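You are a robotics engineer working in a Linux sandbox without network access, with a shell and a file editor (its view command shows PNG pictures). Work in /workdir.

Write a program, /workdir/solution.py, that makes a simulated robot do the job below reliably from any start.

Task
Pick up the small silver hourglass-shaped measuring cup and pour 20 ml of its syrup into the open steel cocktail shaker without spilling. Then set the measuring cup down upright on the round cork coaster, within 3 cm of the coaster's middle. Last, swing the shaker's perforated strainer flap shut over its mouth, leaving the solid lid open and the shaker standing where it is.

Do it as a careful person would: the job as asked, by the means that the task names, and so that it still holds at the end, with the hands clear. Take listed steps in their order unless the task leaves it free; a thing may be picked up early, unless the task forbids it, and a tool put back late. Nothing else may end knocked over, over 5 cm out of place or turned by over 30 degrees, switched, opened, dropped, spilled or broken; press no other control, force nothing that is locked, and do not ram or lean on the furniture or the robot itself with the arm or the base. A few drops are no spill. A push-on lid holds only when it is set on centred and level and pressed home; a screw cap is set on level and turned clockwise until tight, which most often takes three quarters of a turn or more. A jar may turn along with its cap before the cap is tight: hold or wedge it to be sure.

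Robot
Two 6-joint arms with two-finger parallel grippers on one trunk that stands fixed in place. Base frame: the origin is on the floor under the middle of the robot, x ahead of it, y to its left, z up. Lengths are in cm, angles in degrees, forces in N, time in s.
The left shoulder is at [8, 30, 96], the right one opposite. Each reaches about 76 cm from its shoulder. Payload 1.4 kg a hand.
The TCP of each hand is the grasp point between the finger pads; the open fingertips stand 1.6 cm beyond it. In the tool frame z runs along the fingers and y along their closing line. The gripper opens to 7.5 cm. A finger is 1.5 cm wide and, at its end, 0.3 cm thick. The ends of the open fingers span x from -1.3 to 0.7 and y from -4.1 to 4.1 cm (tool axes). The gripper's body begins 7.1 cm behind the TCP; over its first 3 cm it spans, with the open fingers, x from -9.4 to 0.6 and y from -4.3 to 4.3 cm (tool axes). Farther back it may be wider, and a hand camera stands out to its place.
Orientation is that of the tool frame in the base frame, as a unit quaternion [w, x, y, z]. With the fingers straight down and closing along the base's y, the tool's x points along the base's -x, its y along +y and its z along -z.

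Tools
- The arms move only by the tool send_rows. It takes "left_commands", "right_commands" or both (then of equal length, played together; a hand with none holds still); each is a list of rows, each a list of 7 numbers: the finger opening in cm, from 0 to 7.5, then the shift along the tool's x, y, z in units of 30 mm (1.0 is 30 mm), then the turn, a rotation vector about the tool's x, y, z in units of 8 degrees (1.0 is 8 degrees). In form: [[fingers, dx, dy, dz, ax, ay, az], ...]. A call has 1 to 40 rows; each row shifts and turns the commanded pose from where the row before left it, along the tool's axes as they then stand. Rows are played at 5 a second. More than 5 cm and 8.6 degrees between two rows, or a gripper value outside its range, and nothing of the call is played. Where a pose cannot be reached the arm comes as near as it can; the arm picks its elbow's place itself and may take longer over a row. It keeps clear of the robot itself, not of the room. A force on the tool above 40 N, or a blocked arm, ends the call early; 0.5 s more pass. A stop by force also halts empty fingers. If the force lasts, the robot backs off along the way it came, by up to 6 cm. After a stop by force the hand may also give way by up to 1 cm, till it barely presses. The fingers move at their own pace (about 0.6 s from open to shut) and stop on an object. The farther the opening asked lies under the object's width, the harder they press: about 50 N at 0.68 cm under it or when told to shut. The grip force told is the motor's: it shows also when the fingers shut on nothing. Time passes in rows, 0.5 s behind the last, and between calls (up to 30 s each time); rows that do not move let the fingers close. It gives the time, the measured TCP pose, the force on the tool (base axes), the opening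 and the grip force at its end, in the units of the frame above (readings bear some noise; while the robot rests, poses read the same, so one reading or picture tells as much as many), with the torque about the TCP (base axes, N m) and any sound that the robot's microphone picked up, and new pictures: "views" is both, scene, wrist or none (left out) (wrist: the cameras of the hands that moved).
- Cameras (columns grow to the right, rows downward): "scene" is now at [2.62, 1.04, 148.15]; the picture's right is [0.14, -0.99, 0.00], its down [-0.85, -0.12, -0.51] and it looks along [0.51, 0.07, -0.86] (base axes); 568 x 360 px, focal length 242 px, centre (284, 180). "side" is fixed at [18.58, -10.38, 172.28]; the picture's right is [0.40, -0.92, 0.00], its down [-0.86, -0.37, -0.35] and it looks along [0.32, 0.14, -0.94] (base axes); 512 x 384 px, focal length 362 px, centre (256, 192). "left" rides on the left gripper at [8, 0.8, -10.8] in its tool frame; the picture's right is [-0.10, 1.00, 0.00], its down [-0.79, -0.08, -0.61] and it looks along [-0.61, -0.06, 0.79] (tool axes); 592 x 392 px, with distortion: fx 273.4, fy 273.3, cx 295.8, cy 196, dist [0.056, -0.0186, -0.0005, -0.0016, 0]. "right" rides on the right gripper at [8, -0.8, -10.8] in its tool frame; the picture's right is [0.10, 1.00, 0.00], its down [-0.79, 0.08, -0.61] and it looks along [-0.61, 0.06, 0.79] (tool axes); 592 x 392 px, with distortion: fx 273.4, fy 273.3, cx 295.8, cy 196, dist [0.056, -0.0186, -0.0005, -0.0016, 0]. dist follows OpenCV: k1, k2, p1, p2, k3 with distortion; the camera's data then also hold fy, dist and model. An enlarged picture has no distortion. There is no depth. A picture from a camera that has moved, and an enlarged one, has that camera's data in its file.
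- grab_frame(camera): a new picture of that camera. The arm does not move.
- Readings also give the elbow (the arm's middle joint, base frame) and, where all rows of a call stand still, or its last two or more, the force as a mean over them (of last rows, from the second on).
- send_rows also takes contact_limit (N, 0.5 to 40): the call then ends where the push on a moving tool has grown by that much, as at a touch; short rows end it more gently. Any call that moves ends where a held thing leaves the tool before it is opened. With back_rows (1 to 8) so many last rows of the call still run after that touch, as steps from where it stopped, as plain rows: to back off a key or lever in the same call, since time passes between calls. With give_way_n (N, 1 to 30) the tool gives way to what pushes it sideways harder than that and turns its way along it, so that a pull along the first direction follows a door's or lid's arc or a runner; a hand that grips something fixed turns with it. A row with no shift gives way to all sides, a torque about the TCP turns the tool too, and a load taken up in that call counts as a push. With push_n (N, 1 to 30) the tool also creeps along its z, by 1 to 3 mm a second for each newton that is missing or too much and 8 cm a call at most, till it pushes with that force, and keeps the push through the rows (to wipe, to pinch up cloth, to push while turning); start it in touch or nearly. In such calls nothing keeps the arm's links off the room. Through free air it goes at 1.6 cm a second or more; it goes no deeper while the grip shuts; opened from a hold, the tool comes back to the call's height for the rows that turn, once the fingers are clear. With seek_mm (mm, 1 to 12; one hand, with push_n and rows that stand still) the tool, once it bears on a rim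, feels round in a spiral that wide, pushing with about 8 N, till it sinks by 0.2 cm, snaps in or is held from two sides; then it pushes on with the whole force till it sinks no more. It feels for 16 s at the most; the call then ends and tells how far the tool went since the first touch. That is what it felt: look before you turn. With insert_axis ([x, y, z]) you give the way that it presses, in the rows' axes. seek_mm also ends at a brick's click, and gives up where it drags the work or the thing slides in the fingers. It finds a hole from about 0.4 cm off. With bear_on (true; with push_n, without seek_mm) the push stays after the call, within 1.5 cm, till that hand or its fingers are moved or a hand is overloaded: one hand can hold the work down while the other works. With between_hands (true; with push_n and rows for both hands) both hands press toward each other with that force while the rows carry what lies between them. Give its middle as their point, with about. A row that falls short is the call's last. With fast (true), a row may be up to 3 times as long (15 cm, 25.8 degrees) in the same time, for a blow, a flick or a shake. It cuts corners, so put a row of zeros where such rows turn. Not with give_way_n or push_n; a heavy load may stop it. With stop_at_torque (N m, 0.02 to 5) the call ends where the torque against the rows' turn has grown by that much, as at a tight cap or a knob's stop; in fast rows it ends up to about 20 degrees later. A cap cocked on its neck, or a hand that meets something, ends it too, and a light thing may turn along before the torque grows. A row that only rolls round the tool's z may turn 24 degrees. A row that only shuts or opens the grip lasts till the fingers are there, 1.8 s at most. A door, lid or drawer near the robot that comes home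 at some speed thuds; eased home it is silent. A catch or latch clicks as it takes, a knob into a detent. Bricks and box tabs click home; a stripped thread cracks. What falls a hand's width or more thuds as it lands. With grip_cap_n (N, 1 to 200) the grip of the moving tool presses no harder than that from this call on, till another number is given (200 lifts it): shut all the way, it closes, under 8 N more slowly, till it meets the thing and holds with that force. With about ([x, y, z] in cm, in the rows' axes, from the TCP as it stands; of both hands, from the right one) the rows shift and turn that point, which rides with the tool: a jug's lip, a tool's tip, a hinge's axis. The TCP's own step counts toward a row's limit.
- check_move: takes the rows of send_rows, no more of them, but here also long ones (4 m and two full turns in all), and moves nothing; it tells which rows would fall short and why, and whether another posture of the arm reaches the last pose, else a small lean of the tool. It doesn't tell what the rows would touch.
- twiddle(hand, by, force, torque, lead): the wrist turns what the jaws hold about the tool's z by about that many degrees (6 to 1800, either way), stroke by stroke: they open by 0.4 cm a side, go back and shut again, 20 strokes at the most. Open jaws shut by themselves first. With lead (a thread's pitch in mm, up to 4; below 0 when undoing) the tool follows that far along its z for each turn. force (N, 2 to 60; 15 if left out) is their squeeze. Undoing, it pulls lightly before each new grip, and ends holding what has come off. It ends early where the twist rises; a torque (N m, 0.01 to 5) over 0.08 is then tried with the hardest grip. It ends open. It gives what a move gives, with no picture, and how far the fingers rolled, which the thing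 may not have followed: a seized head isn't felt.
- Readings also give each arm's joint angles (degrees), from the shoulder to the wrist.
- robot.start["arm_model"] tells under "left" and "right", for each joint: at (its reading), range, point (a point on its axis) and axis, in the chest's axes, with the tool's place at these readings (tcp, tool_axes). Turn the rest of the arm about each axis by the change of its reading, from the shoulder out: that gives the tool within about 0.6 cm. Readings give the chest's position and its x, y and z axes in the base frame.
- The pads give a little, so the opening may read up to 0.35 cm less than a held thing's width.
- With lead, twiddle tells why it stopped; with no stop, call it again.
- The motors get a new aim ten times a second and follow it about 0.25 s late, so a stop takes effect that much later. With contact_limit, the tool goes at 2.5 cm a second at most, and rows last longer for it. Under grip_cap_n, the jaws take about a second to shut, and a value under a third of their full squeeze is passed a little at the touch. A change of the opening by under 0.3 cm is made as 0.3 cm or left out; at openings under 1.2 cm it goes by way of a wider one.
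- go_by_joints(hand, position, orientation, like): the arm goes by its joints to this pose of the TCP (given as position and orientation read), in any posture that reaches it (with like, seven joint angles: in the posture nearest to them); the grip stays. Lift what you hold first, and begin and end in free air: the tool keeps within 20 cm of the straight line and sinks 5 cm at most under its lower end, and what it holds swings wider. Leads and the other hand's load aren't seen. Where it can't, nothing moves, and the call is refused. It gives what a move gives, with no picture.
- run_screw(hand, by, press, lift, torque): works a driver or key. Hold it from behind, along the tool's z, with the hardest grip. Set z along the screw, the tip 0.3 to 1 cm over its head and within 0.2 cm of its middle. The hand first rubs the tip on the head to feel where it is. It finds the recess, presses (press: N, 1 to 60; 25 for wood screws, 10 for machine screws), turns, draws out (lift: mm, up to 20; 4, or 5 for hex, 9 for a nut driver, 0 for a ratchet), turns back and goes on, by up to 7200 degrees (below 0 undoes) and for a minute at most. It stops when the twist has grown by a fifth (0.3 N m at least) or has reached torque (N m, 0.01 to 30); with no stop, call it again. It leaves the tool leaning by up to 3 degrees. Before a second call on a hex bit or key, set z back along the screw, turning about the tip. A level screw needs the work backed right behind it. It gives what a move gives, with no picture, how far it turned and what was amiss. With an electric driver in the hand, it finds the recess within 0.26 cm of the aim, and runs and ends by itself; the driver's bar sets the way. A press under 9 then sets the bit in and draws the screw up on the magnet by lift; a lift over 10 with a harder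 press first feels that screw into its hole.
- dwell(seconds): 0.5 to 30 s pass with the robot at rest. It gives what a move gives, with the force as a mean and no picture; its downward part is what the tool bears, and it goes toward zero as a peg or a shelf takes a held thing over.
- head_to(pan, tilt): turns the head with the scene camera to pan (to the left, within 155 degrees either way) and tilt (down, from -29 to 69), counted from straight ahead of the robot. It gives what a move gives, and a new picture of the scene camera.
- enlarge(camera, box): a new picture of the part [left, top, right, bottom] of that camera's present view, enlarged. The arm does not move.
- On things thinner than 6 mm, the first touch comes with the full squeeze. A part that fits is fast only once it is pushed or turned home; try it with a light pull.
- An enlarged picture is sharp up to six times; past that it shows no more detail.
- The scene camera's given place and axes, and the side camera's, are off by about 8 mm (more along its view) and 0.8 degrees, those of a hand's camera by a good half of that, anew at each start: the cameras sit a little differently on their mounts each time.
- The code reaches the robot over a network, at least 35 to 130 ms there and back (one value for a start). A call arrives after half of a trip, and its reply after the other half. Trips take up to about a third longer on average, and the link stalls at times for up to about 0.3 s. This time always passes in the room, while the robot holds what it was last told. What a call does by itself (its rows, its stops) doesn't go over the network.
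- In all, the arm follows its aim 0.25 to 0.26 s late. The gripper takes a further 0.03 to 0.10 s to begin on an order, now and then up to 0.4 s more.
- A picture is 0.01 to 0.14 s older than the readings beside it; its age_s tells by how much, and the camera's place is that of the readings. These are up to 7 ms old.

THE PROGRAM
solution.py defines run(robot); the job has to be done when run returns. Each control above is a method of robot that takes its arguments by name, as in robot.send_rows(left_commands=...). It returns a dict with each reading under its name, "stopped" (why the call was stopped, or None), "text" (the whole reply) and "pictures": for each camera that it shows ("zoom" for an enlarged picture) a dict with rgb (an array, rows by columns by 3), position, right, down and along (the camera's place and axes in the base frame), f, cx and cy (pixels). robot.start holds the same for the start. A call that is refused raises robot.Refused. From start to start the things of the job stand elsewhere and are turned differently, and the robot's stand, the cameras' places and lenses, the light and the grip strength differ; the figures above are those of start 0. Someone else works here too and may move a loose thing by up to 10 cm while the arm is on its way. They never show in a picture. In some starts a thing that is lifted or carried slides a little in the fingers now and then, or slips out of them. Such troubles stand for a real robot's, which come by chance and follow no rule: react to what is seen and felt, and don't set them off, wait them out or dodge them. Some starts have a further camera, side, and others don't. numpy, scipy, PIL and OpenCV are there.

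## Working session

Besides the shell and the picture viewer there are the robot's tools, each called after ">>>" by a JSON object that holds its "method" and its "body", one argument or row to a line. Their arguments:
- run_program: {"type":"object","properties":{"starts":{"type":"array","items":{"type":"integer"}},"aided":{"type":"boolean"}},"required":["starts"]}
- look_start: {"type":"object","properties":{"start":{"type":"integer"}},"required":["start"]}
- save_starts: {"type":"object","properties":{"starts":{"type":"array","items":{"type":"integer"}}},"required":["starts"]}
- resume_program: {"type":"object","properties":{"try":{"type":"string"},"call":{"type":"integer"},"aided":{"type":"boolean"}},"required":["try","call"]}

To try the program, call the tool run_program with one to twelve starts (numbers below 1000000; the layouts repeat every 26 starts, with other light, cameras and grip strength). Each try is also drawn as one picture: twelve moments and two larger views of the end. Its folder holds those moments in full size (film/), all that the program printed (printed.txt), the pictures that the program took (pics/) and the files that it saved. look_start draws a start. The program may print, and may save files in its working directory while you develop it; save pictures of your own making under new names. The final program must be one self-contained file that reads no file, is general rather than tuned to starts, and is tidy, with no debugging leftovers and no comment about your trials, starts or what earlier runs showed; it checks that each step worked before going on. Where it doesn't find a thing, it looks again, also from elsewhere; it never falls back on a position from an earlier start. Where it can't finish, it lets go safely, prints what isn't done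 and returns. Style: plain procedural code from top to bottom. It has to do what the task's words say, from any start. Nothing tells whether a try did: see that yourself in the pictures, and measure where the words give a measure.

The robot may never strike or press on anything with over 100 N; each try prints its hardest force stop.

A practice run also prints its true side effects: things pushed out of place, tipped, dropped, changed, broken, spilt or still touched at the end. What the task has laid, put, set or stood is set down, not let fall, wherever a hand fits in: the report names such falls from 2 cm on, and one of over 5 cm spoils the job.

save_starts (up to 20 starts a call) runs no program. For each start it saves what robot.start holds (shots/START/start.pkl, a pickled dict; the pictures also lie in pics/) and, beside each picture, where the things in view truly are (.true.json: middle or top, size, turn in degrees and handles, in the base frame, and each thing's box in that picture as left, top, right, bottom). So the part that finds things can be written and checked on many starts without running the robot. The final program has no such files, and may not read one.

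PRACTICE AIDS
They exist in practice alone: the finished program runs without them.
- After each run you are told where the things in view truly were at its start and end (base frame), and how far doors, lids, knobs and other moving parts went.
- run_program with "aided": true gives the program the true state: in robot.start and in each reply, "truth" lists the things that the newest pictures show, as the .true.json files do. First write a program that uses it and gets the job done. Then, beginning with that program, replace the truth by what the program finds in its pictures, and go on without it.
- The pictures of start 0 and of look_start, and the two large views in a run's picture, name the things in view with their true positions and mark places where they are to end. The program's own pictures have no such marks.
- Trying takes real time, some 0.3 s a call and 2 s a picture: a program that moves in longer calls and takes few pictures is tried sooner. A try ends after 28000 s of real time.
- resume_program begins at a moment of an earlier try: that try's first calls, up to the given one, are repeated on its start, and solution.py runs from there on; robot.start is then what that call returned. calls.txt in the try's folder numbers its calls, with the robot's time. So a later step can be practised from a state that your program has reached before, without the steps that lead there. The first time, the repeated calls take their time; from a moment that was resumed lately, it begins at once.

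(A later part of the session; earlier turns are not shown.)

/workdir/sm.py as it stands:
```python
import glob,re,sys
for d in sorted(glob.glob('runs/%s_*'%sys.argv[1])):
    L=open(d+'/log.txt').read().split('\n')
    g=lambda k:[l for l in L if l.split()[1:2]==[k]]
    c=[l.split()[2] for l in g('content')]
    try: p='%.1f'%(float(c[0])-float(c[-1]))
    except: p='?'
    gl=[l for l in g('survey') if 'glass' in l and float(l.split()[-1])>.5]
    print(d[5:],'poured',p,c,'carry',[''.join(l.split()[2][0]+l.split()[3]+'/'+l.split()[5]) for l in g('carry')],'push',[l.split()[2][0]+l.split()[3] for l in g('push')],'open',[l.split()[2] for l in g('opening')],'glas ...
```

```bash
cd /workdir; python3 sm.py 033 | cut -c1-300; echo; grep -v "true cup\| survey " runs/033_start18/log.txt | grep -v " rows .* w 7.5\| level " | cut -c1-130 | awk '$2!="rows" || 1' | sed 's/lag.*F/F/; s/ q \[.*//' | head -190
```

```text
033_start12 poured 19.0 ['25.48', '6.48'] carry ['r0.48/2.20', 'r1.77/2.20'] push ['l0.09'] open ['100.00', '0.00'] glass 12 reach 0 |
033_start16 poured 20.4 ['24.83', '4.42'] carry ['r0.64/2.20', 'r1.14/2.20'] push ['l4.01'] open ['102.00', '1.00'] glass 12 reach 0 |
033_start18 poured -0.6 ['24.09', '26.13', '24.75', '24.65', '24.68'] carry ['l0.55/2.20', 'r0.62/2.20', 'r0.88/2.20', 'l1.01/2.20', 'l1.57/2.20'] push [] open [] glass 22 reach 0 | 50 TROUBLE the cup slides in the fingers 116 TROUBLE the cup slides in the fingers 180 TROUBLE the cup slides in the f
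033_start4004 poured 19.8 ['25.74', '5.97'] carry ['r1.12/2.20', 'r1.86/2.20'] push ['l0.09'] open ['102.00', '0.00'] glass 15 reach 0 |
033_start4454 poured 20.3 ['24.88', '4.59'] carry ['r1.54/2.20', 'r1.54/2.20', 'l0.26/2.20'] push ['l2.63'] open ['102.00', '2.00'] glass 12 reach 0 | 155 TROUBLE the right arm didn't get through: stopped in row 3 (right hand): the arm was blocked; the commanded pose is now the measured one 210 TROU
033_start5 poured 20.9 ['25.22', '4.32'] carry ['r0.51/2.20', 'r0.57/2.20'] push ['r0.14'] open ['101.00', '1.00'] glass 1 reach 0 |
033_start7 poured 21.1 ['25.00', '3.94'] carry ['l1.02/2.20', 'l2.33/2.20', 'l22.29/7.20'] push ['r0.09'] open ['102.00', '0'] glass 12 reach 0 | 223 TROUBLE the cup slides in the fingers 235 TROUBLE the left arm didn't get through: stopped in row 24 (left hand): the arm was blocked; the commanded p
033_start8 poured 19.9 ['24.86', '4.93'] carry ['l0.48/2.20'] push [] open [] glass 19 reach 0 | 157 TROUBLE the left arm didn't get through: stopped in row 9 (left hand): the held thing left the tool; the commanded pose is now the measured one 177 TROUBLE the hand found nothing to bear on 186 TROUB

6 calibrate2 left [-2.32  0.47 -1.97] [0.89 0.57 0.22] 0.64 lean [-0.43 -2.33] #1
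6 calibrate2 right [ 4.58 -0.62 -3.47] [0.23 0.42 0.28] 0.59 lean [0.48 4.59] #2
6 content 24.09 {}
6 edge 1.61 [35.93 11.24 72.  ]
6 carry left 0.55 4 2.20 -100 -90
6 route 1.00 3 [29.97 12.57 82.9 ] z[-0.15 -0.85 -0.5 ]
21 sight cup [-0.67 -0.55  0.25] 0.65 lean [ 0.36 -0.23] #6
29 sight cup [-0.13 -0.45 -0.27] 0.56 lean [ 0.14 -1.31] #7
33 sight cup [ 0.14 -0.24  0.02] 0.70 lean [-0.53 -0.62] #8
41 rows l 8 [27.7  2.3 77.9] F [-0.9  1.   1.3] w 3.94
42 rows l 6 [27.3  2.5 79.3] F [-0.4 -0.4 -3.5] w 3.94
44 rows l 3 [27.4  2.5 79.9] F [ 1.8 -0.7 -3.7] w 3.94
44 grip [ 5.64 -0.11  2.41] z[-0.86  0.01 -0.5 ] 0.65 lean [ 0.53 -0.87] #9
46 rows l 7 [29.9  4.3 80.5] F [-2.9  0.1  0.8] w 3.94
46 grip [ 5.58 -0.08  2.46] z[-0.86  0.01 -0.51] 0.66 lean [-0.8  -0.72] #10
50 rows l 7 [32.5  6.7 80.7] F [-3.3  0.9  0.2] w 3.98
50 grip [ 7.22 -0.61  4.54] z[-0.87  0.04 -0.48] 0.55 lean [ 1.11 -2.39] #11
50 TROUBLE the cup slides in the fingers
50 nearby [31.99  6.66 72.  ] [25.99  2.66 72.  ] 11321.42
57 rows l 9 [32.2  7.1 84. ] F [ 2.  -1.6 -2.4] w 3.98
58 rows l 2 [32.2  6.9 84.4] F [-3.  -1.  -2.4] w 3.98
60 rows l 11 [26.2  2.9 84.4] F [ 3.1 -1.4 -0.8] w 3.98
62 rows l 5 [26.4  2.8 83. ] F [0.3 0.6 1.8] w 3.98
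63 rows l 3 [26.3  3.  82.5] F [1.1 0.8 1.2] w 3.98
64 rows l 2 [26.2  3.  82.2] F [1.1 1.5 2. ] w 3.98
65 rows l 2 [26.2  3.  81.8] F [0.3 1.  1.4] w 3.98
66 rows l 2 [26.2  3.  81.5] F [0.2 1.1 1.7] w 3.98
67 rows l 2 [26.2  3.  81.4] F [0.7 0.6 0.8] w 3.98
68 rows l 2 [26.2  3.  81.1] F [0.7 1.  0.8] w 3.98
69 rows l 2 [26.2  3.  80.7] F [0.9 1.6 1.3] w 3.98
70 rows l 2 [26.4  2.9 80.7] F [-3.   2.1  5.1] w 3.98
71 rows l 2 [26.3  2.7 80.7] F [-0.9  1.4  4.2] w 3.98
72 rows l 2 [26.3  2.5 80.6] F [-1.3  1.9  5.4] w 3.98
72 pressed [1.96 1.67 1.27 1.   0.82 0.52 0.19 0.16 0.12 0.08]
73 rows l 2 [26.3  2.6 80.7] F [ 0.7  0.  -2.2] w 3.98
75 rows l 4 [26.1  2.9 80.4] F [ 0.5 -1.2 -2.3] w 7.48
78 rows l 14 [27.4 11.2 85.5] F [-0.1 -1.6 -1.9] w 7.48
78 route 1.00 3 [30. 35. 96.] z[ 0.44 -0.37 -0.82]
82 rows l 17 [29.8 34.6 95.8] F [-0.6 -0.9 -1.6] w 7.48
82 content 26.13 {}
82 edge 1.68 [35.93 11.24 72.  ]
82 carry right 0.62 4 2.20 100 70
82 route 0.50 3 [27.96 -5.58 82.9 ] z[-0.15  0.85 -0.5 ]
92 sight cup [-0.35 -0.3   0.4 ] 0.73 lean [-0.71  1.98] #15
99 sight cup [-0.11  0.36 -0.01] 0.58 lean [-0.98 -0.68] #16
101 sight cup [-0.07  0.19  0.1 ] 0.77 lean [ 0.51 -1.76] #17
107 rows r 8 [26.   3.4 78.5] F [-1.1 -1.1  0.9] w 4.05
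109 rows r 6 [25.7  3.  79.8] F [-0.3 -0.1 -3.4] w 4.05
110 rows r 3 [25.9  3.2 80.4] F [-0.2  0.7 -3.2] w 4.08
110 grip [7.65 0.07 2.59] z[-0.97  0.   -0.23] 0.60 lean [-2.22 15.1 ] #18
116 rows r 9 [30.4  6.4 83.1] F [-0.9  0.4  1.1] w 4.08
116 grip [6.9  0.28 3.62] z[-0.85 -0.04 -0.53] 0.70 lean [  2.73 -13.42] #19
116 TROUBLE the cup slides in the fingers
116 nearby [30.05  7.64 72.49] [26.05  3.64 72.49] 13544.82
124 rows r 6 [29.8  7.5 83.4] F [-0.4  0.  -4.3] w 4.08
125 rows r 3 [30.1  7.8 83.8] F [-0.4  0.5 -3.6] w 4.08
128 rows r 9 [26.2  4.  84.3] F [ 2.5  2.  -3.3] w 4.08
129 rows r 5 [26.3  4.2 83.1] F [ 1.1 -0.9  1.9] w 4.08
130 rows r 3 [26.2  4.1 82.3] F [ 0.1 -0.1  1. ] w 4.08
131 rows r 2 [26.2  4.1 82. ] F [ 0.4 -0.2  1.6] w 4.08
132 rows r 2 [26.2  4.  81.7] F [ 0.8 -0.8  2.5] w 4.08
133 rows r 2 [26.2  4.  81.5] F [-0.1  0.2  1.6] w 4.08
134 rows r 2 [26.1  4.  81.2] F [0.7 0.4 1. ] w 4.08
135 rows r 2 [26.1  4.  80.8] F [-0.3 -0.9  1.6] w 4.08
136 rows r 2 [26.1  4.  80.5] F [1.2 0.6 2.1] w 4.08
137 rows r 2 [26.2  4.1 80.3] F [ 0.1 -0.8  3.2] w 4.08
138 rows r 2 [26.4  4.4 80.4] F [ 0.3 -1.2  3.1] w 4.08
139 rows r 2 [26.4  4.5 80.4] F [-0.6 -0.4  3.8] w 4.08
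139 pressed [1.98 1.76 1.42 1.17 0.93 0.51 0.23 0.07 0.1  0.1 ]
140 rows r 2 [26.4  4.5 80.4] F [ 1.5  0.9 -2.1] w 4.08
142 rows r 4 [26.4  4.4 80.3] F [ 1.4  1.6 -1.7] w 7.48
145 rows r 14 [27.  -4.  85.2] F [ 1.8  2.1 -2.4] w 7.48
145 route 0.50 3 [ 30. -35.  96.] z[ 0.44  0.37 -0.82]
149 rows r 17 [ 29.8 -34.8  95.9] F [-1.3  1.7 -1.6] w 7.48
149 content 24.75 {}
149 edge 1.95 [35.93 11.24 72.  ]
149 carry right 0.88 5 2.20 110 70
149 route 0.48 1 [29.85 -4.38 82.9 ] z[-0.3   0.81 -0.5 ]
157 rows r 16 [29.9 -4.5 82.9] F [-5.4 -1.7  1.7] w 7.48
157 sight cup [-0.31 -0.11  0.47] 0.66 lean [-0.66  0.45] #23
163 rows r 8 [28.2 -0.  81.8] F [ 0.9 -0.6  1.5] w 7.48
164 rows r 2 [27.8 -0.2 81.3] F [-0.7 -1.6  1.5] w 7.48
164 sight cup [-0.11  0.16 -0.05] 0.62 lean [-0.32 -0.11] #24
166 rows r 7 [26.   3.8 80.6] F [-1.6 -2.2  2.6] w 7.48
167 rows r 2 [26.4  4.1 80.8] F [-4.2 -2.7  2.1] w 7.48
167 sight cup [-0.18  0.56  0.15] 0.61 lean [ 0.57 -0.63] #25
170 rows r 7 [26.3  4.5 78.4] F [-1.5 -1.5  1.7] w 7.48
174 rows r 8 [26.5  4.9 78.6] F [-0.2  0.   2.2] w 3.94
175 rows r 6 [26.1  4.5 79.8] F [ 1.2 -0.5 -3.3] w 3.94
176 rows r 3 [26.2  4.4 80.2] F [-1.7  0.2 -3.1] w 3.94
178 rows r 2 [26.2  4.6 80.6] F [ 0.1 -0.1 -2.6] w 3.94
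178 grip [ 6.28 -0.01  3.23] z[-0.84 -0.01 -0.54] 0.58 lean [ 2.27 -2.91] #26
180 rows r 9 [30.1  7.4 82.4] F [-2.3 -3.1  0.5] w 3.94
180 grip [6.78 0.04 2.66] z[-0.87 -0.01 -0.49] 0.69 lean [-0.77  1.95] #27
180 TROUBLE the cup slides in the fingers
180 nearby [30.46  6.16 72.57] [26.46  4.16 72.57] 23701.08
188 rows r 6 [30.2  7.2 83.4] F [ 2.2  2.8 -2.5] w 3.94
190 rows r 8 [26.4  5.1 83.7] F [ 2.7  1.7 -2.5] w 3.94
191 rows r 5 [26.5  5.3 82.5] F [-0.1 -0.9  2.3] w 3.94
193 rows r 3 [26.3  5.1 81.8] F [0.7 0.9 0.8] w 3.94
194 rows r 2 [26.3  5.1 81.5] F [ 0.2 -0.5  1.9] w 3.94
194 rows r 2 [26.3  5.1 81.3] F [0.5 0.2 2. ] w 3.94
196 rows r 2 [26.3  5.1 80.9] F [0.1 0.  0.7] w 3.94
196 rows r 2 [26.3  5.  80.4] F [0.1 0.  1.4] w 3.94
198 rows r 2 [26.3  5.1 80.3] F [ 1.4 -1.3  1. ] w 3.94
198 rows r 2 [26.3  5.1 79.9] F [0.2 0.4 0. ] w 3.94
199 rows r 2 [26.4  5.1 79.8] F [-0.3 -1.   2.5] w 3.94
200 rows r 2 [26.5  5.3 79.8] F [-0.5 -0.7  4.6] w 3.94
201 rows r 2 [26.4  5.4 79.8] F [-0.7 -1.3  5.1] w 3.91
201 pressed [2.   1.75 1.46 1.12 0.66 0.46 0.13 0.03 0.05 0.01]
202 rows r 2 [26.4  5.5 79.8] F [-2.2 -0.5  0.8] w 3.91
207 route 0.50 1 [ 30. -35.  96.] z[ 0.44  0.37 -0.82]
211 content 24.65 {}
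211 edge 1.99 [35.93 11.24 72.  ]
211 carry left 1.01 4 2.20 -100 -80
211 route 0.25 3 [28.62 12.92 82.9 ] z[-0.15 -0.85 -0.5 ]
220 rows l 16 [29. 13. 83.] F [2.1 0.2 0. ] w 7.48
220 sight cup [-0.72 -0.52  0.28] 0.66 lean [ 0.22 -0.2 ] #31
226 rows l 8 [27.4  7.8 81.6] F [0.  0.9 2.4] w 7.48
228 rows l 2 [27.2  7.9 81.2] F [1.9 0.9 1.5] w 7.48
228 sight cup [-0.1  -0.33 -0.23] 0.59 lean [ 0.22 -0.2 ] #32
230 rows l 8 [26.3  3.2 80.5] F [0.8 1.5 0.6] w 7.48
230 sight cup [-0.06 -0.33 -0.07] 0.68 lean [ 0.25 -0.03] #33
232 rows l 7 [26.2  2.9 77.8] F [0.2 1.3 1.8] w 7.48
236 rows l 8 [26.2  3.  77.7] F [-0.3  0.4  1.5] w 4.05
238 rows l 6 [25.9  3.  79.3] F [ 1.8 -0.8 -3.1] w 4.08
240 rows l 3 [26.   3.1 79.8] F [ 0.7 -0.7 -3.7] w 4.08
241 rows l 2 [26.1  3.1 79.9] F [-2.3  0.6 -2.8] w 4.08
241 grip [5.66 0.5  4.08] z[-0.8  -0.01 -0.6 ] 0.40 lean [1.07 6.17] #34
246 rows l 8 [29.9  4.6 80.4] F [-2.1  0.4  1.2] w 4.15
247 rows l 2 [30.2  4.6 80.4] F [-3.2  1.   4.6] w 4.15
247 grip [5.49 0.54 5.82] z[-0.7  -0.02 -0.71] 0.41 lean [-1.04 15.92] #35
254 rows l 7 [32.9  6.9 80.3] F [0.5 0.1 1.7] w 4.15
255 rows l 3 [32.9  6.9 80.3] F [-0.9 -1.1  1.6] w 4.15
256 rows l 2 [32.9  7.  80.3] F [-0.5 -1.7  1. ] w 4.15
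257 rows l 2 [32.9  7.  80.3] F [ 0.3 -1.5  1.5] w 4.15
257 grip [7.18 0.64 3.97] z[-0.95 -0.04 -0.32] 0.43 lean [ -0.48 -10.63] #36
257 TROUBLE the cup slides in the fingers
257 nearby [33.55  7.17 71.98] [27.55  3.17 71.98] 152159.91
263 rows l 9 [32.8  8.5 82.4] F [ 2.5 -1.9 -2.3] w 4.15
264 rows l 3 [32.7  7.9 83.3] F [ 0.   0.  -3.4] w 4.15
266 rows l 3 [33.2  7.6 83.9] F [-1.1 -0.2 -2.1] w 4.15
268 rows l 11 [27.4  3.6 84. ] F [ 2.2 -1.4 -3.1] w 4.15
270 rows l 5 [27.5  3.5 82.6] F [1.9 0.8 1.9] w 4.15
271 rows l 3 [27.3  3.6 82.1] F [ 0.1  0.3 -0.5] w 4.15
272 rows l 2 [27.2  3.6 81.8] F [-0.4  2.   1.1] w 4.15
273 rows l 2 [27.3  3.6 81.4] F [-0.7 -0.7 -2.8] w 4.15
274 rows l 2 [27.2  3.6 81.1] F [0.3 1.2 1.3] w 4.15
275 rows l 2 [27.2  3.6 80.7] F [0.3 0.2 2.4] w 4.15
276 rows l 2 [27.2  3.5 80.5] F [0.4 0.9 2.9] w 4.15
277 rows l 2 [27.3  3.5 80.4] F [1.8 0.3 1.6] w 4.15
278 rows l 2 [27.4  3.3 80.3] F [-1.4  1.1  4.5] w 4.15
279 rows l 2 [27.4  3.2 80.3] F [0.8 0.7 5.1] w 4.15
279 pressed [1.87 1.58 1.2  0.93 0.52 0.3  0.17 0.16 0.15]
280 rows l 2 [27.4  3.2 80.4] F [ 0.  -0.4 -2.7] w 4.15
285 route 0.16 4 [30. 35. 96.] z[ 0.44 -0.37 -0.82]
290 content 24.68 {}
290 edge 2.56 [38.41 13.71 72.  ]
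290 carry left 1.57 7 2.20 -100 -70
290 route 0.20 1 [30.48 12.56 82.9 ] z[-0.15 -0.85 -0.5 ]
298 sight cup [-0.72 -0.59  0.22] 0.67 lean [ 0.41 -0.11] #40
305 sight cup [-0.07 -0.37 -0.23] 0.60 lean [ 0.19 -0.7 ] #41
307 sight cup [-0.08 -0.29 -0.02] 0.72 lean [0.44 0.06] #42
314 rows l 8 [28.   2.6 77.7] F [-1.4 -0.2  2. ] w 3.91
315 rows l 6 [27.6  2.8 79.2] F [ 0.7 -0.4 -3.2] w 3.91
316 rows l 3 [27.9  2.7 79.8] F [-0.1  0.7 -3.1] w 3.91
318 rows l 2 [28.1  2.5 80. ] F [ 0.6 -0.2 -2.8] w 3.91
318 grip [5.3  0.11 2.49] z[-0.86 -0.01 -0.51] 0.69 lean [-0.02  0.46] #43
320 rows l 6 [30.1  4.3 80.3] F [-2.3 -0.4 -0.6] w 3.91
320 grip [5.28 0.12 2.52] z[-0.86 -0.01 -0.51] 0.67 lean [-0.63 -0.04] #44
323 rows l 7 [32.7  6.9 80.5] F [-3.5 -0.4 -0.4] w 3.91
323 grip [5.32 0.18 2.49] z[-0.86 -0.01 -0.5 ] 0.70 lean [-0.89  0.09] #45
326 rows l 7 [35.2  9.2 80.5] F [-2.7  0.8  0.9] w 3.91
327 rows l 2 [35.   9.4 80.1] F [-3.  -0.7 -0.7] w 3.91
327 grip [5.29 0.2  2.52] z[-0.86 -0.02 -0.51] 0.69 lean [0.01 0.26] #46
329 rows l 7 [37.4 11.7 79.9] F [ 1.6 -0.7 -1.5] w 3.91
329 grip [5.29 0.22 2.5 ] z[-0.86 -0.02 -0.51] 0.63 lean [1.06 0.91] #47
332 rows l 5 [37.6 11.9 79.8] F [ 3.2  0.2 -3.1] w 3.91
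332 grip [5.3  0.22 2.51] z[-0.86 -0.03 -0.51] 0.58 lean [1.38 0.9 ] #48
335 rows l 5 [37.6 12.  79.7] F [ 3.  -0.2 -3.5] w 3.91
335 grip [5.26 0.22 2.52] z[-0.86 -0.03 -0.51] 0.65 lean [1.52 0.91] #49
336 rows l 3 [37.9 12.  79.9] F [1.  0.7 0.9] w 3.91
337 rows l 2 [37.8 11.9 79.7] F [1.2 0.3 1.1] w 3.91
338 rows l 2 [37.8 12.  79.3] F [0.4 1.8 1.5] w 3.91
339 rows l 2 [37.8 11.9 79. ] F [ 0.6 -0.3  0.9] w 3.91
340 rows l 2 [37.8 12.  78.7] F [-0.6 -0.3  2.1] w 3.91
341 rows l 2 [37.8 12.  78.4] F [0.4 2.1 1.6] w 3.91
342 rows l 2 [37.8 11.9 78.1] F [ 0.8 -0.1  1.5] w 3.91
343 rows l 2 [37.8 12.  77.8] F [ 0.1 -0.1  0.9] w 3.91
344 rows l 2 [37.8 12.  77.6] F [-0.6  0.2  2.6] w 3.91
```

```bash
cd /workdir; grep -v " survey " runs/033_start18/log.txt | awk '$1>=360 && $1<=430' | uniq | cut -c1-200 | sed 's/lag.*F/F/; s/ q \[.*\]//' | head -50; echo; echo START 8;  grep -v " survey " runs/033_start8/log.txt | awk '$1>=20 && $1<=182' | uniq | grep -v "rows.* w 7.5\|level\|tilt" | cut -c1-230 | sed 's/lag.*F/F/; s/ q \[.*\]//' | tail -75
```

```text
362 rows l 16 [35.3 19.6 79.6] F [0.3 1.5 2.7] w 7.51 
362    true cup [38.0, 12.3, 76.4] 0
362 sight cup [ 0.14  0.72 -0.25] 0.62 lean [-0.5  -0.61] #50
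369 rows l 7 [36.6 16.  77.4] F [-1.6  1.4  2.3] w 7.51 
369    true cup [38.0, 12.3, 76.4] 0
369 sight cup [-0.1   0.03 -0.18] 0.58 lean [ 0.58 -0.96] #51
371 rows l 7 [38.1 11.8 76.6] F [-1.6  0.8  2.7] w 7.51 
371    true cup [38.0, 12.3, 76.4] 0
371 sight cup [-0.02 -0.02 -0.04] 0.64 lean [ 0.52 -2.09] #52
373 rows l 7 [38.  11.8 74.2] F [-1.   0.9  3.1] w 7.51 
374 rows l 2 [38.4 11.6 74.1] F [-0.9  0.9  2.7] w 7.51 
375 rows l 2 [38.3 11.6 73.9] F [1.7 0.9 1.7] w 7.51 
376 rows l 2 [38.1 11.6 73.9] F [-0.1  0.2  2. ] w 7.51 
380 rows l 8 [38.1 11.7 73.8] F [1.3 0.1 1.8] w 3.50 
382 rows l 6 [37.7 11.7 75.3] F [-0.4  0.6 -4.7] w 3.50 
383 rows l 3 [37.9 11.7 75.8] F [ 0.4 -0.3 -4.5] w 3.50 
384 rows l 2 [38.1 11.6 76.1] F [ 1.  -0.4 -4.1] w 3.50 
384    true cup [38.0, 12.2, 78.6] 1
384 grip [ 2.49 -0.12  0.19] z[-0.92  0.   -0.38] 0.58 lean [-0.24  0.32] #53
384 route 0.35 3 [32.36 -0.6  86.89] z[ 0.3  -0.87 -0.38]
390 rows l 17 [32.3 -0.3 86.7] F [-0.6  0.4  1.5] w 3.50 
390    true cup [32.1, 0.9, 88.7] 2
390 grip [ 2.47 -0.13  0.15] z[-0.92  0.01 -0.39] 0.56 lean [ 0.83 -0.56] #54
390    true cup [32.1, 0.9, 88.7] 2
390 sight shaker [-0.09 -0.48  0.66] 0.61 lean [-0.76 -0.18] #55
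390 pour 0.89 [-71.63  90.    14.    13.    12.    11.    11.    12.    13.  ]
390 route 0.84 3 [41.64 -4.2  95.47] z[ 0.3  -0.87 -0.39]
397 rows l 12 [38.3 -0.9 95.5] F [-1.7  1.2 -0.9] w 0.68 stopped in row 9 (left hand): the held thing left the tool; the com
397 TROUBLE the left arm didn't get through: stopped in row 9 (left hand): the held thing left the tool; the commanded pose is now the measured one
399 rows l 8 [ 38.2  -0.9 100.9] F [-0.9  0.6 -3.2] w 0.00  heard: thud, thud
399 route 0.25 1 [30. 35. 96.] z[ 0.44 -0.37 -0.82]
403 rows l 16 [30.  34.9 96. ] F [-1.  -2.8 -1.4] w 0.00 
405 rows l 1 [30.  34.8 96. ] F [0.3 0.2 0.6] w 0.00 
405    true cup [69.3, -133.3, 2.0] 88
405 TROUBLE can't find the cup
405    true cup [69.3, -133.3, 2.0] 88
405 TROUBLE can't find the cup
405    true cup [69.3, -133.3, 2.0] 88
405 TROUBLE can't find the cup
405    true cup [69.3, -133.3, 2.0] 88
405 TROUBLE can't find the cup
405    true cup [69.3, -133.3, 2.0] 88
405 TROUBLE can't find the cup
405    true cup [69.3, -133.3, 2.0] 88
405 TROUBLE can't find the cup
405    true cup [69.3, -133.3, 2.0] 88
405 TROUBLE can't find the cup
405    true cup [69.3, -133.3, 2.0] 88
405 TROUBLE can't find the cup
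405    true cup [69.3, -133.3, 2.0] 88

START 8
78 rows l 9 [ 71.6  -1.3 100.2] F [ 6.2 -2.9 -1.2] w 3.17 
78    true cup [71.1, -0.1, 100.7] 67
78 grip [ 2.64 -0.11  0.07] z[-0.93  0.01 -0.37] 0.74 lean [ 0.56 53.07] #19
78    true cup [71.2, -0.1, 100.7] 67
78 sight shaker [-0.01 -0.11 -0.  ] 0.32 lean [-0.53 -0.42] #20
80 rows l 2 [ 71.6  -1.3 100.2] F [-7.7  2.1 -1.8] w 3.17 
82 rows l 2 [ 71.6  -1.4 100.7] F [ 7.  -2.2 -1. ] w 3.16 
86 rows l 20 [ 71.6  -1.4 100.7] F [ 7.6 -2.2 -1.7] w 3.15 
86    true cup [71.2, 0.0, 101.1] 69
86 grip [ 2.63 -0.05  0.14] z[-0.93  0.01 -0.37] 0.71 lean [ 0.72 53.7 ] #21
91 rows l 21 [69.6  3.3 96.6] F [ 9.5 -3.9  0.4] w 3.14 
91 edge 1.64 [ 45.97 -14.91  72.1 ]
91 route 0.47 3 [ 46.96 -14.73  81.57] z[ 0.91  0.16 -0.39]
99 rows l 30 [ 46.6 -14.5  82. ] F [-4.3  7.7  1.1] w 3.14 
99    true cup [46.5, -14.7, 83.8] 2
99 grip [ 2.45 -0.08  0.39] z[-0.94  0.   -0.35] 0.69 lean [ 2.52 -0.62] #22
103 rows l 8 [ 46.5 -14.7  76.6] F [-2.5  6.   1.7] w 3.11 
104 rows l 2 [ 46.4 -14.6  76.3] F [-2.2  4.8  0.6] w 3.11 
105 rows l 2 [ 46.3 -14.5  75.9] F [-2.1  5.8  2.4] w 3.11 
106 rows l 2 [ 46.3 -14.6  75.6] F [-1.8  4.7  1.8] w 3.10 
107 rows l 2 [ 46.4 -14.6  75.4] F [ 0.7 -1.4 -0.3] w 3.10 
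108 rows l 2 [ 46.3 -14.6  74.9] F [-3.7  4.8  1. ] w 3.10 
109 rows l 2 [ 46.3 -14.6  74.7] F [-3.7  6.6  2.8] w 3.10 
110 rows l 2 [ 46.4 -14.7  74.5] F [-3.7  6.1  1.9] w 3.09 
111 rows l 2 [ 46.5 -14.9  74.6] F [-3.3  7.4  2.9] w 3.09 
111 pressed [2.09 1.79 1.36 1.12 0.88 0.33 0.15 0.03 0.04]
112 rows l 2 [ 46.5 -14.9  74.6] F [-1.7  2.7  0.7] w 3.09 
113 rows l 4 [ 46.5 -14.9  74.5] F [ 1.6 -2.7  0.1] w 7.49 
117 rows l 14 [ 37.6 -16.2  78.6] F [ 1.  -2.9 -2.1] w 7.49 
117 route 0.52 4 [30. 35. 96.] z[ 0.44 -0.37 -0.82]
123 rows l 26 [30.1 35.3 96.2] F [0.6 0.5 1.6] w 7.49 
123 content 4.93 {'keep': np.float64(4.862762028954386), 'aim': np.float64(4.862762028954386)}
123 carry left 0.48 3 2.20 -50 -50
123 route 1.00 3 [40.94 -7.8  83.  ] z[ 0.56 -0.66 -0.5 ]
130 rows l 22 [40.9 -8.  83.6] F [-0.9  0.   1.6] w 7.49 
130    true cup [46.6, -14.8, 76.4] 0
130 sight cup [-0.27 -0.52  0.24] 0.75 lean [ 2.57 -2.67] #26
137 rows l 8 [ 44.  -12.1  81.9] F [-0.2  0.3 -0.4] w 7.49 
138 rows l 2 [ 43.9 -12.1  81.6] F [-2.1  3.5  1.3] w 7.49 
138    true cup [46.6, -14.8, 76.4] 0
138 sight cup [-0.01 -0.37 -0.08] 0.66 lean [-0.28  0.38] #27
140 rows l 7 [ 46.2 -15.4  80.7] F [-4.   5.3  2.4] w 7.49 
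140    true cup [46.6, -14.8, 76.4] 0
140 sight cup [ 0.18 -0.11 -0.02] 0.84 lean [-0.16  0.91] #28
142 rows l 7 [ 46.4 -15.5  78.1] F [-3.3  3.8  2. ] w 7.49 
143 rows l 2 [ 46.6 -15.6  78.1] F [-3.2  3.4  1.8] w 7.49 
147 rows l 8 [ 46.6 -15.8  78.2] F [-1.2  1.6  2.7] w 3.93 
148 rows l 6 [ 46.2 -15.5  78.7] F [ 1.7 -2.7 -3.1] w 3.93 
150 rows l 3 [ 46.4 -15.4  79.7] F [ 1.1 -2.5 -3.5] w 3.93 
151 rows l 3 [ 46.6 -15.6  80.3] F [ 1.9 -2.3 -2.9] w 3.93 
151    true cup [46.4, -14.7, 78.4] 3
151 grip [5.85 0.11 1.7 ] z[-0.92 -0.02 -0.39] 0.60 lean [ 3.62 -5.02] #29
157 rows l 9 [ 51.9 -17.2  82.6] F [ 0.5 -0.7  1.1] w 1.51 stopped in row 9 (left hand): the held thing left the tool; the commanded pose is now the
157 TROUBLE the left arm didn't get through: stopped in row 9 (left hand): the held thing left the tool; the commanded pose is now the measured one
157 nearby [ 51.36 -16.56  72.23] [ 56.01 -14.25  72.83] 1.55
159 rows l 4 [ 52.1 -17.2  82.8] F [-4.2  4.5  2.1] w 0.00 
160 rows l 3 [ 52.1 -17.3  81.8] F [-4.5  4.7  1.8] w 0.00 
163 rows l 9 [ 56.8 -14.9  82.5] F [-8.7  5.8  0.2] w 0.00 
164 rows l 5 [ 56.6 -14.9  80.5] F [-5.2  4.5  1.6] w 0.00 
165 rows l 2 [ 56.6 -15.   80.1] F [-4.2  2.2  1.6] w 0.00 
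166 rows l 2 [ 56.6 -14.9  79.6] F [-4.6  4.4  2.1] w 0.00 
167 rows l 2 [ 56.7 -15.   79.7] F [-4.6  3.2  2.9] w 0.00 
168 rows l 2 [ 56.6 -14.9  79.1] F [-5.2  4.6  1.7] w 0.00 
169 rows l 2 [ 56.7 -15.   78.8] F [-5.   4.3  3.1] w 0.00 
170 rows l 2 [ 56.8 -15.1  78.8] F [-3.2  1.4  2.4] w 0.00 
171 rows l 2 [ 56.8 -15.   78.4] F [-3.3  2.4  2.2] w 0.00 
172 rows l 2 [ 56.7 -15.   77.9] F [-2.8  2.9  2.4] w 0.00 
173 rows l 2 [ 56.6 -14.9  77.5] F [-4.   2.3  1.8] w 0.00 
174 rows l 2 [ 56.7 -15.   77.3] F [-3.4  3.   2.4] w 0.00 
175 rows l 2 [ 56.7 -15.   76.9] F [-2.7  2.   1.8] w 0.00 
176 rows l 2 [ 56.7 -15.   76.9] F [-3.2  2.8  2.4] w 0.00 
177 rows l 2 [ 56.8 -15.   76.8] F [-2.4  0.6  2.1] w 0.00 
177 TROUBLE the hand found nothing to bear on
179 rows l 9 [ 56.5 -14.7  80.5] F [-0.4 -0.1 -1.6] w 0.00 
179 route 0.21 1 [30. 35. 96.] z[ 0.44 -0.37 -0.82]
```

```bash
cd /workdir; cp solution.py solution_033.py; grep -n "send_rows" runs/033_start18/calls.txt | sed -n 1,14p; grep -v " survey " runs/033_start18/log.txt | awk '$1>=40 && $1<=50' | cut -c1-200
cat > solution.py <<'EOF'
import numpy as np
from scipy.spatial.transform import Rotation
def run(robot):
    np.set_printoptions(precision=2,suppress=True)
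    r=robot.start
    w,x,y,z=r['left_orientation']; R=Rotation.from_quat([x,y,z,w]).as_matrix()
    def go(v,n,op,rest=0,**k):
        d=list(map(float,np.array(v)@R/3/n))
        return robot.send_rows(left_commands=[[op,*d,0,0,0]]*n+[[op,0,0,0,0,0,0]]*rest,**k)
    def st(tag,r):
        e=robot.enlarge(camera='left',box=[150,100,450,300])
        j=[t for t in e.get('truth',[]) if t['name']=='jigger']
        p=np.array(r['left_position'])
        print(tag,r['time'],p,'w',r['left_gripper_width'],'ff',r['left_finger_force'],'|',e.get('time'),e.get('left_gripper_width'),e.get('left_finger_force'),r['stopped'] or '',j and (np.array(j[0]['centre'])-p,j[0]['tilt']))
    for k in range(30):
        r=go([.5,.5,0] if k%10<5 else [-.5,-.5,0],1,0.0); st('m',r)
        if r['stopped']: break
EOF
```

```text
1:1 3.5 s send_rows
2:2 6.5 s send_rows
21:21 21.0 s send_rows
29:29 28.0 s send_rows
30:30 29.0 s send_rows
32:32 31.4 s send_rows
33:33 32.4 s send_rows
34:34 33.4 s send_rows
36:36 35.6 s send_rows
37:37 36.8 s send_rows
38:38 40.7 s send_rows
39:39 42.5 s send_rows
40:40 43.7 s send_rows
42:42 46.1 s send_rows
41 rows l 8 [27.7  2.3 77.9] lag [ 0.2 -0.2  0.2] lead [-0.3  0.1 -0.2] F [-0.9  1.   1.3] w 3.94 q [ 35.  26.   0. 145. -28.  40. -46.] 
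42 rows l 6 [27.3  2.5 79.3] lag [-0.2  0.1 -0.6] lead [-0.3  0.1 -0.2] F [-0.4 -0.4 -3.5] w 3.94 q [ 35.  22.   0. 145. -23.  40. -46.] 
44 rows l 3 [27.4  2.5 79.9] lag [-0.3  0.2 -0.6] lead [ 0.1 -0.1  0.4] F [ 1.8 -0.7 -3.7] w 3.94 q [ 35.  21.   0. 144. -22.  40. -46.] 
44    true cup [27.6, 3.7, 78.2] 1
44 grip [ 5.64 -0.11  2.41] z[-0.86  0.01 -0.5 ] 0.65 lean [ 0.53 -0.87] #9
46 rows l 7 [29.9  4.3 80.5] lag [-0.3  0.2 -0.2] lead [ 0.1 -0.1  0.4] F [-2.9  0.1  0.8] w 3.94 q [ 30.  20.   0. 140. -12.  39. -54.] 
46    true cup [30.1, 5.3, 78.9] 1
46 grip [ 5.58 -0.08  2.46] z[-0.86  0.01 -0.51] 0.66 lean [-0.8  -0.72] #10
50 rows l 7 [32.5  6.7 80.7] lag [-0.2  0.  -0. ] lead [ 0.1 -0.1  0.4] F [-3.3  0.9  0.2] w 3.98 q [ 23.  23.   0. 134.   1.  36. -65.] 
50    true cup [32.2, 7.0, 76.7] 12
50 grip [ 7.22 -0.61  4.54] z[-0.87  0.04 -0.48] 0.55 lean [ 1.11 -2.39] #11
50 TROUBLE the cup slides in the fingers
50 nearby [31.99  6.66 72.  ] [25.99  2.66 72.  ] 11321.42
```

>>> {"method": "resume_program", "body": {
  "try": "runs/033_start18",
  "call": 42,
  "aided": true
}}

```text
start 18: the program ran to its end; ended at 73 s after 60 calls; force stops 0; side effects: jigger is still touched; picture: runs/034_start18/film.png
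truly, at the start (base frame, cm): jigger middle [27.9, 3.5, 76.4], turned 124.0 degrees; left cocktail shaker middle [46.5, -4.7, 79.9], turned -112.0 degrees; coaster middle [57.4, -17.0, 72.3], turned -79.0 degrees; left cocktail shaker strainer middle [46.5, -8.7, 92.5], turned to 102.0 degrees (shut 0.0, open 104.0); shot glass middle [47.5, 19.2, 75.0], turned 45.0 degrees; glasswasher start button middle [47.4, -26.2, 64.1], slid to -0.0 (shut 0.0, open 0.2); left cocktail shaker lid middle [50.1, -1.3, 91.9], turned to 102.1 degrees (shut 0.0, open 104.0); glasswasher program dial middle [28.3, -8.4, 64.7], turned to 0.0 degrees (shut 0.0, open 240.0)
truly, at the end (base frame, cm): jigger middle [30.9, 5.4, 76.5], turned 118.0 degrees; left cocktail shaker middle [46.5, -4.7, 79.9], turned -112.0 degrees; coaster middle [57.4, -17.0, 72.3], turned -79.0 degrees; left cocktail shaker strainer middle [46.5, -8.7, 92.5], turned to 102.0 degrees (shut 0.0, open 104.0); glasswasher program dial middle [28.3, -8.4, 64.7], turned to 0.0 degrees (shut 0.0, open 240.0); left cocktail shaker lid middle [50.1, -1.3, 91.9], turned to 102.1 degrees (shut 0.0, open 104.0); shot glass middle [47.5, 19.2, 75.0], turned 45.0 degrees; glasswasher start button middle [47.4, -26.2, 64.1], slid to -0.0 (shut 0.0, open 0.2); glasswasher door middle [38.0, -11.5, 40.2], turned to -0.0 degrees (shut 0.0, open 88.0)
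truly, parts that move: left cocktail shaker strainer turns from 0 (shut) to 104 (open) degrees: 102 at the start, 102 to 102 on the way, 102 at the end; glasswasher start button slides from 0 (shut) to 2 (open) mm: -0 at the start, -0 to -0 on the way, -0 at the end; left cocktail shaker lid turns from 0 (shut) to 104 (open) degrees: 102.1 at the start, 102.1 to 102.1 on the way, 102.1 at the end; glasswasher program dial turns from 0 (shut) to 240 (open) degrees: 0 at the start, 0 to 0 on the way, 0 at the end; glasswasher door turns from 0 (shut) to 88 (open) degrees: -0 at the start, -0 to -0 on the way, -0 at the end
2.7 | None None None  (array([ 0.32,  1.11, -4.15]), 5)
m 51.0 [32.36  6.43 80.67] w 4.01 ff 22.7 | None None None  (array([ 0.34,  1.07, -4.07]), 5)
m 51.8 [32.36  6.04 80.76] w 4.01 ff 23.4 | None None None  (array([ 0.44,  1.26, -4.16]), 5)
m 52.7 [32.    5.46 80.75] w 4.01 ff 23.0 | None None None  (array([ 0.5 ,  1.34, -4.25]), 5)
m 53.5 [31.34  4.93 80.81] w 4.01 ff 23.6 | None None None  (array([ 0.46,  1.27, -4.21]), 5)
m 54.4 [30.81  4.36 80.8 ] w 4.01 ff 23.4 | None None None  (array([ 0.49,  1.34, -4.3 ]), 5)
m 55.3 [30.23  3.93 80.81] w 4.01 ff 22.9 | None None None  (array([ 0.47,  1.37, -4.31]), 5)
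m 56.1 [30.36  4.31 80.78] w 4.01 ff 23.5 | None None None  (array([ 0.34,  1.19, -4.28]), 5)
m 57.0 [30.72  4.99 80.74] w 4.01 ff 22.9 | None None None  (array([ 0.38,  1.21, -4.24]), 4)
m 57.8 [31.43  5.52 80.77] w 4.01 ff 23.2 | None None None  (array([ 0.37,  1.18, -4.17]), 4)
m 58.7 [31.87  5.98 80.69] w 4.01 ff 23.1 | None None None  (array([ 0.33,  1.22, -4.19]), 4)
m 59.5 [32.4   6.57 80.74] w 4.01 ff 23.1 | None None None  (array([ 0.3 ,  1.13, -4.14]), 4)
m 60.4 [32.27  6.03 80.8 ] w 4.01 ff 23.0 | None None None  (array([ 0.43,  1.27, -4.1 ]), 4)
m 61.2 [31.74  5.52 80.73] w 4.01 ff 23.5 | None None None  (array([ 0.46,  1.28, -4.23]), 5)
m 62.1 [31.26  5.03 80.77] w 4.01 ff 23.1 | None None None  (array([ 0.44,  1.37, -4.27]), 5)
m 63.1 [30.79  4.39 80.8 ] w 4.01 ff 23.1 | None None None  (array([ 0.51,  1.41, -4.3 ]), 5)
m 64.0 [30.3   3.86 80.82] w 4.01 ff 22.8 | None None None  (array([ 0.5 ,  1.44, -4.32]), 4)
m 64.8 [30.36  4.18 80.77] w 4.01 ff 23.3 | None None None  (array([ 0.34,  1.22, -4.27]), 4)
m 65.7 [30.76  4.9  80.74] w 4.01 ff 22.8 | None None None  (array([ 0.34,  1.2 , -4.24]), 4)
m 66.5 [31.32  5.48 80.78] w 4.01 ff 23.3 | None None None  (array([ 0.38,  1.22, -4.18]), 4)
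m 67.4 [31.81  6.04 80.74] w 4.01 ff 23.1 | None None None  (array([ 0.39,  1.26, -4.14]), 4)
m 68.2 [32.32  6.55 80.67] w 4.01 ff 22.9 | None None None  (array([ 0.38,  1.15, -4.17]), 4)
m 69.1 [32.33  6.16 80.76] w 4.01 ff 22.5 | None None None  (array([ 0.47,  1.34, -4.16]), 4)
m 70.0 [31.81  5.53 80.69] w 4.01 ff 23.4 | None None None  (array([ 0.49,  1.37, -4.19]), 4)
m 70.8 [31.34  4.96 80.73] w 4.01 ff 23.5 | None None None  (array([ 0.46,  1.34, -4.23]), 4)
m 71.8 [30.75  4.44 80.75] w 4.01 ff 23.0 | None None None  (array([ 0.45,  1.36, -4.25]), 4)
m 72.6 [30.39  3.95 80.81] w 4.01 ff 23.0 | None None None  (array([ 0.51,  1.45, -4.31]), 4)
```

```bash
cd /workdir; head -7 runs/034_start18/printed.txt; ls runs/034_start18; tail -3 runs/034_start18/calls.txt
```

```text
m 46.9 [30.32  4.48 80.68] w 3.94 ff 22.2 | None None None  (array([ 0.38,  1.22, -1.78]), 1)
m 48.4 [30.85  4.91 80.74] w 4.01 ff 23.3 | None None None  (array([ 0.35,  1.19, -4.24]), 5)
m 49.2 [31.4   5.39 80.76] w 4.01 ff 23.5 | None None None  (array([ 0.3 ,  1.11, -4.26]), 5)
m 50.1 [31.98  5.89 80.75] w 4.01 ff 22.7 | None None None  (array([ 0.32,  1.11, -4.15]), 5)
m 51.0 [32.36  6.43 80.67] w 4.01 ff 22.7 | None None None  (array([ 0.34,  1.07, -4.07]), 5)
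m 51.8 [32.36  6.04 80.76] w 4.01 ff 23.4 | None None None  (array([ 0.44,  1.26, -4.16]), 5)
m 52.7 [32.    5.46 80.75] w 4.01 ff 23.0 | None None None  (array([ 0.5 ,  1.34, -4.25]), 5)
calls.txt
film
film.png
pics
printed.txt
solution.py
100 71.8 s enlarge
101 72.6 s send_rows
102 72.7 s enlarge
```

```bash
cd /workdir; cat > t73.py <<'EOF'
# per grip: widths and fits in sequence
import glob,re,sys,numpy as np
vec=lambda l:[np.array(x.split(),float) for x in re.findall(r'\[(.*?)\]',l)]
def gg(p,z):
    f=np.array([0,0,1.])-z*z[2]; f/=np.linalg.norm(f); return '%.1f/%.1f/%.0f'%(-p@f,-p@z,np.degrees(np.arcsin(-z[2])))
for d in sorted(glob.glob('runs/%s*'%sys.argv[1])):
    out=[];w=None;last=None
    for l in open(d+'/log.txt'):
        s=l.split()
        if s[1] in('carry','waist'): out.append([s[0]+' '+s[1]+' '+s[2][0]]); last=None
        if s[1]=='rows': w=float(re.search(r' w ([\d.]+)',l).group(1))
        if s[1]=='TROUBLE' and out: out[-1].append('!'+s[0])
        if s[1]=='grip':
            v=vec(l); 
            if last is None or abs(w-last[0])>0.05 or np.linalg.norm(v[0]-last[1])>.5: out[-1].append('[%s %.2f %s q%s]'%(s[0],w,gg(v[0],v[1]),l.split('] ')[2][:4])); last=w,v[0]
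    for o in out:
        if len(sys.argv)<3 or sys.argv[2] in o[0]: print(d[5:].ljust(13),*o)
EOF
python3 t73.py 033
```

```text
033_start12   7 carry r [41 3.98 0.6/5.9/30 q0.66]
033_start12   68 waist l [92 3.12 0.7/2.6/19 q0.68] [106 3.07 0.7/2.6/22 q0.73] [140 3.00 0.6/2.5/21 q0.66]
033_start12   176 carry r [203 3.94 0.6/6.1/30 q0.69]
033_start16   6 carry r [40 4.00 0.5/5.7/30 q0.64]
033_start16   71 waist l [94 3.23 1.2/2.7/13 q0.63] [100 3.17 1.4/3.0/8 q0.44]
033_start16   185 carry r [214 4.05 0.8/6.0/30 q0.71]
033_start18   6 carry l [44 3.94 0.7/6.1/30 q0.65] [50 3.98 -0.5/8.5/29 q0.55] !50
033_start18   82 carry r [110 4.08 -0.8/8.0/13 q0.60] [116 4.08 0.6/7.8/32 q0.70] !116
033_start18   149 carry r [178 3.94 0.7/7.0/33 q0.58] [180 3.94 1.0/7.2/29 q0.69] !180
033_start18   211 carry l [241 4.08 0.1/7.0/37 q0.40] [247 4.15 -0.2/8.0/45 q0.41] [257 4.15 -1.4/8.1/19 q0.43] !257
033_start18   290 carry l [318 3.91 0.6/5.8/31 q0.69]
033_start18   357 waist l [384 3.50 0.8/2.4/22 q0.58] !397 !405 !405 !405 !405 !405 !405 !405 !405 !405
033_start4004 6 carry r [42 3.90 0.8/6.0/29 q0.61]
033_start4004 83 waist l [106 3.28 1.0/2.4/20 q0.65] [146 3.22 1.1/2.5/19 q0.75]
033_start4004 190 carry r [220 3.90 0.7/6.1/27 q0.65]
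033_start4454 6 waist l [36 3.01 0.8/2.5/19 q0.66] [70 2.95 0.8/2.5/19 q0.67]
033_start4454 124 carry r !155
033_start4454 181 carry r !210
033_start4454 241 carry l [270 4.02 0.2/7.3/33 q0.81]
033_start5    6 carry r [44 4.04 0.6/5.7/31 q0.65]
033_start5    77 waist l [105 3.24 1.0/2.3/20 q0.71] [148 3.18 1.1/2.3/19 q0.71]
033_start5    183 carry r [209 3.96 0.5/5.7/31 q0.64]
033_start7    6 carry l [42 3.94 0.7/5.6/35 q0.60] [45 3.88 0.9/5.6/35 q0.66]
033_start7    81 waist l [104 3.26 1.0/2.3/21 q0.64] [146 3.20 1.1/2.4/20 q0.68]
033_start7    191 carry l [218 4.05 0.5/7.0/29 q0.44] [223 4.05 0.1/8.6/27 q0.46] !223 !235 !240 !245 !251 !272
033_start7    277 carry l [302 4.05 0.6/5.9/30 q0.65] [310 4.01 1.2/6.0/18 q0.77]
033_start8    6 waist l [36 3.27 0.8/2.5/21 q0.65] [73 3.19 0.9/2.5/21 q0.71]
033_start8    123 carry l [151 3.93 0.7/6.0/23 q0.60] !157 !177 !186 !186 !186 !186 !186 !186 !186 !186 !186 !186 !186 !186
```

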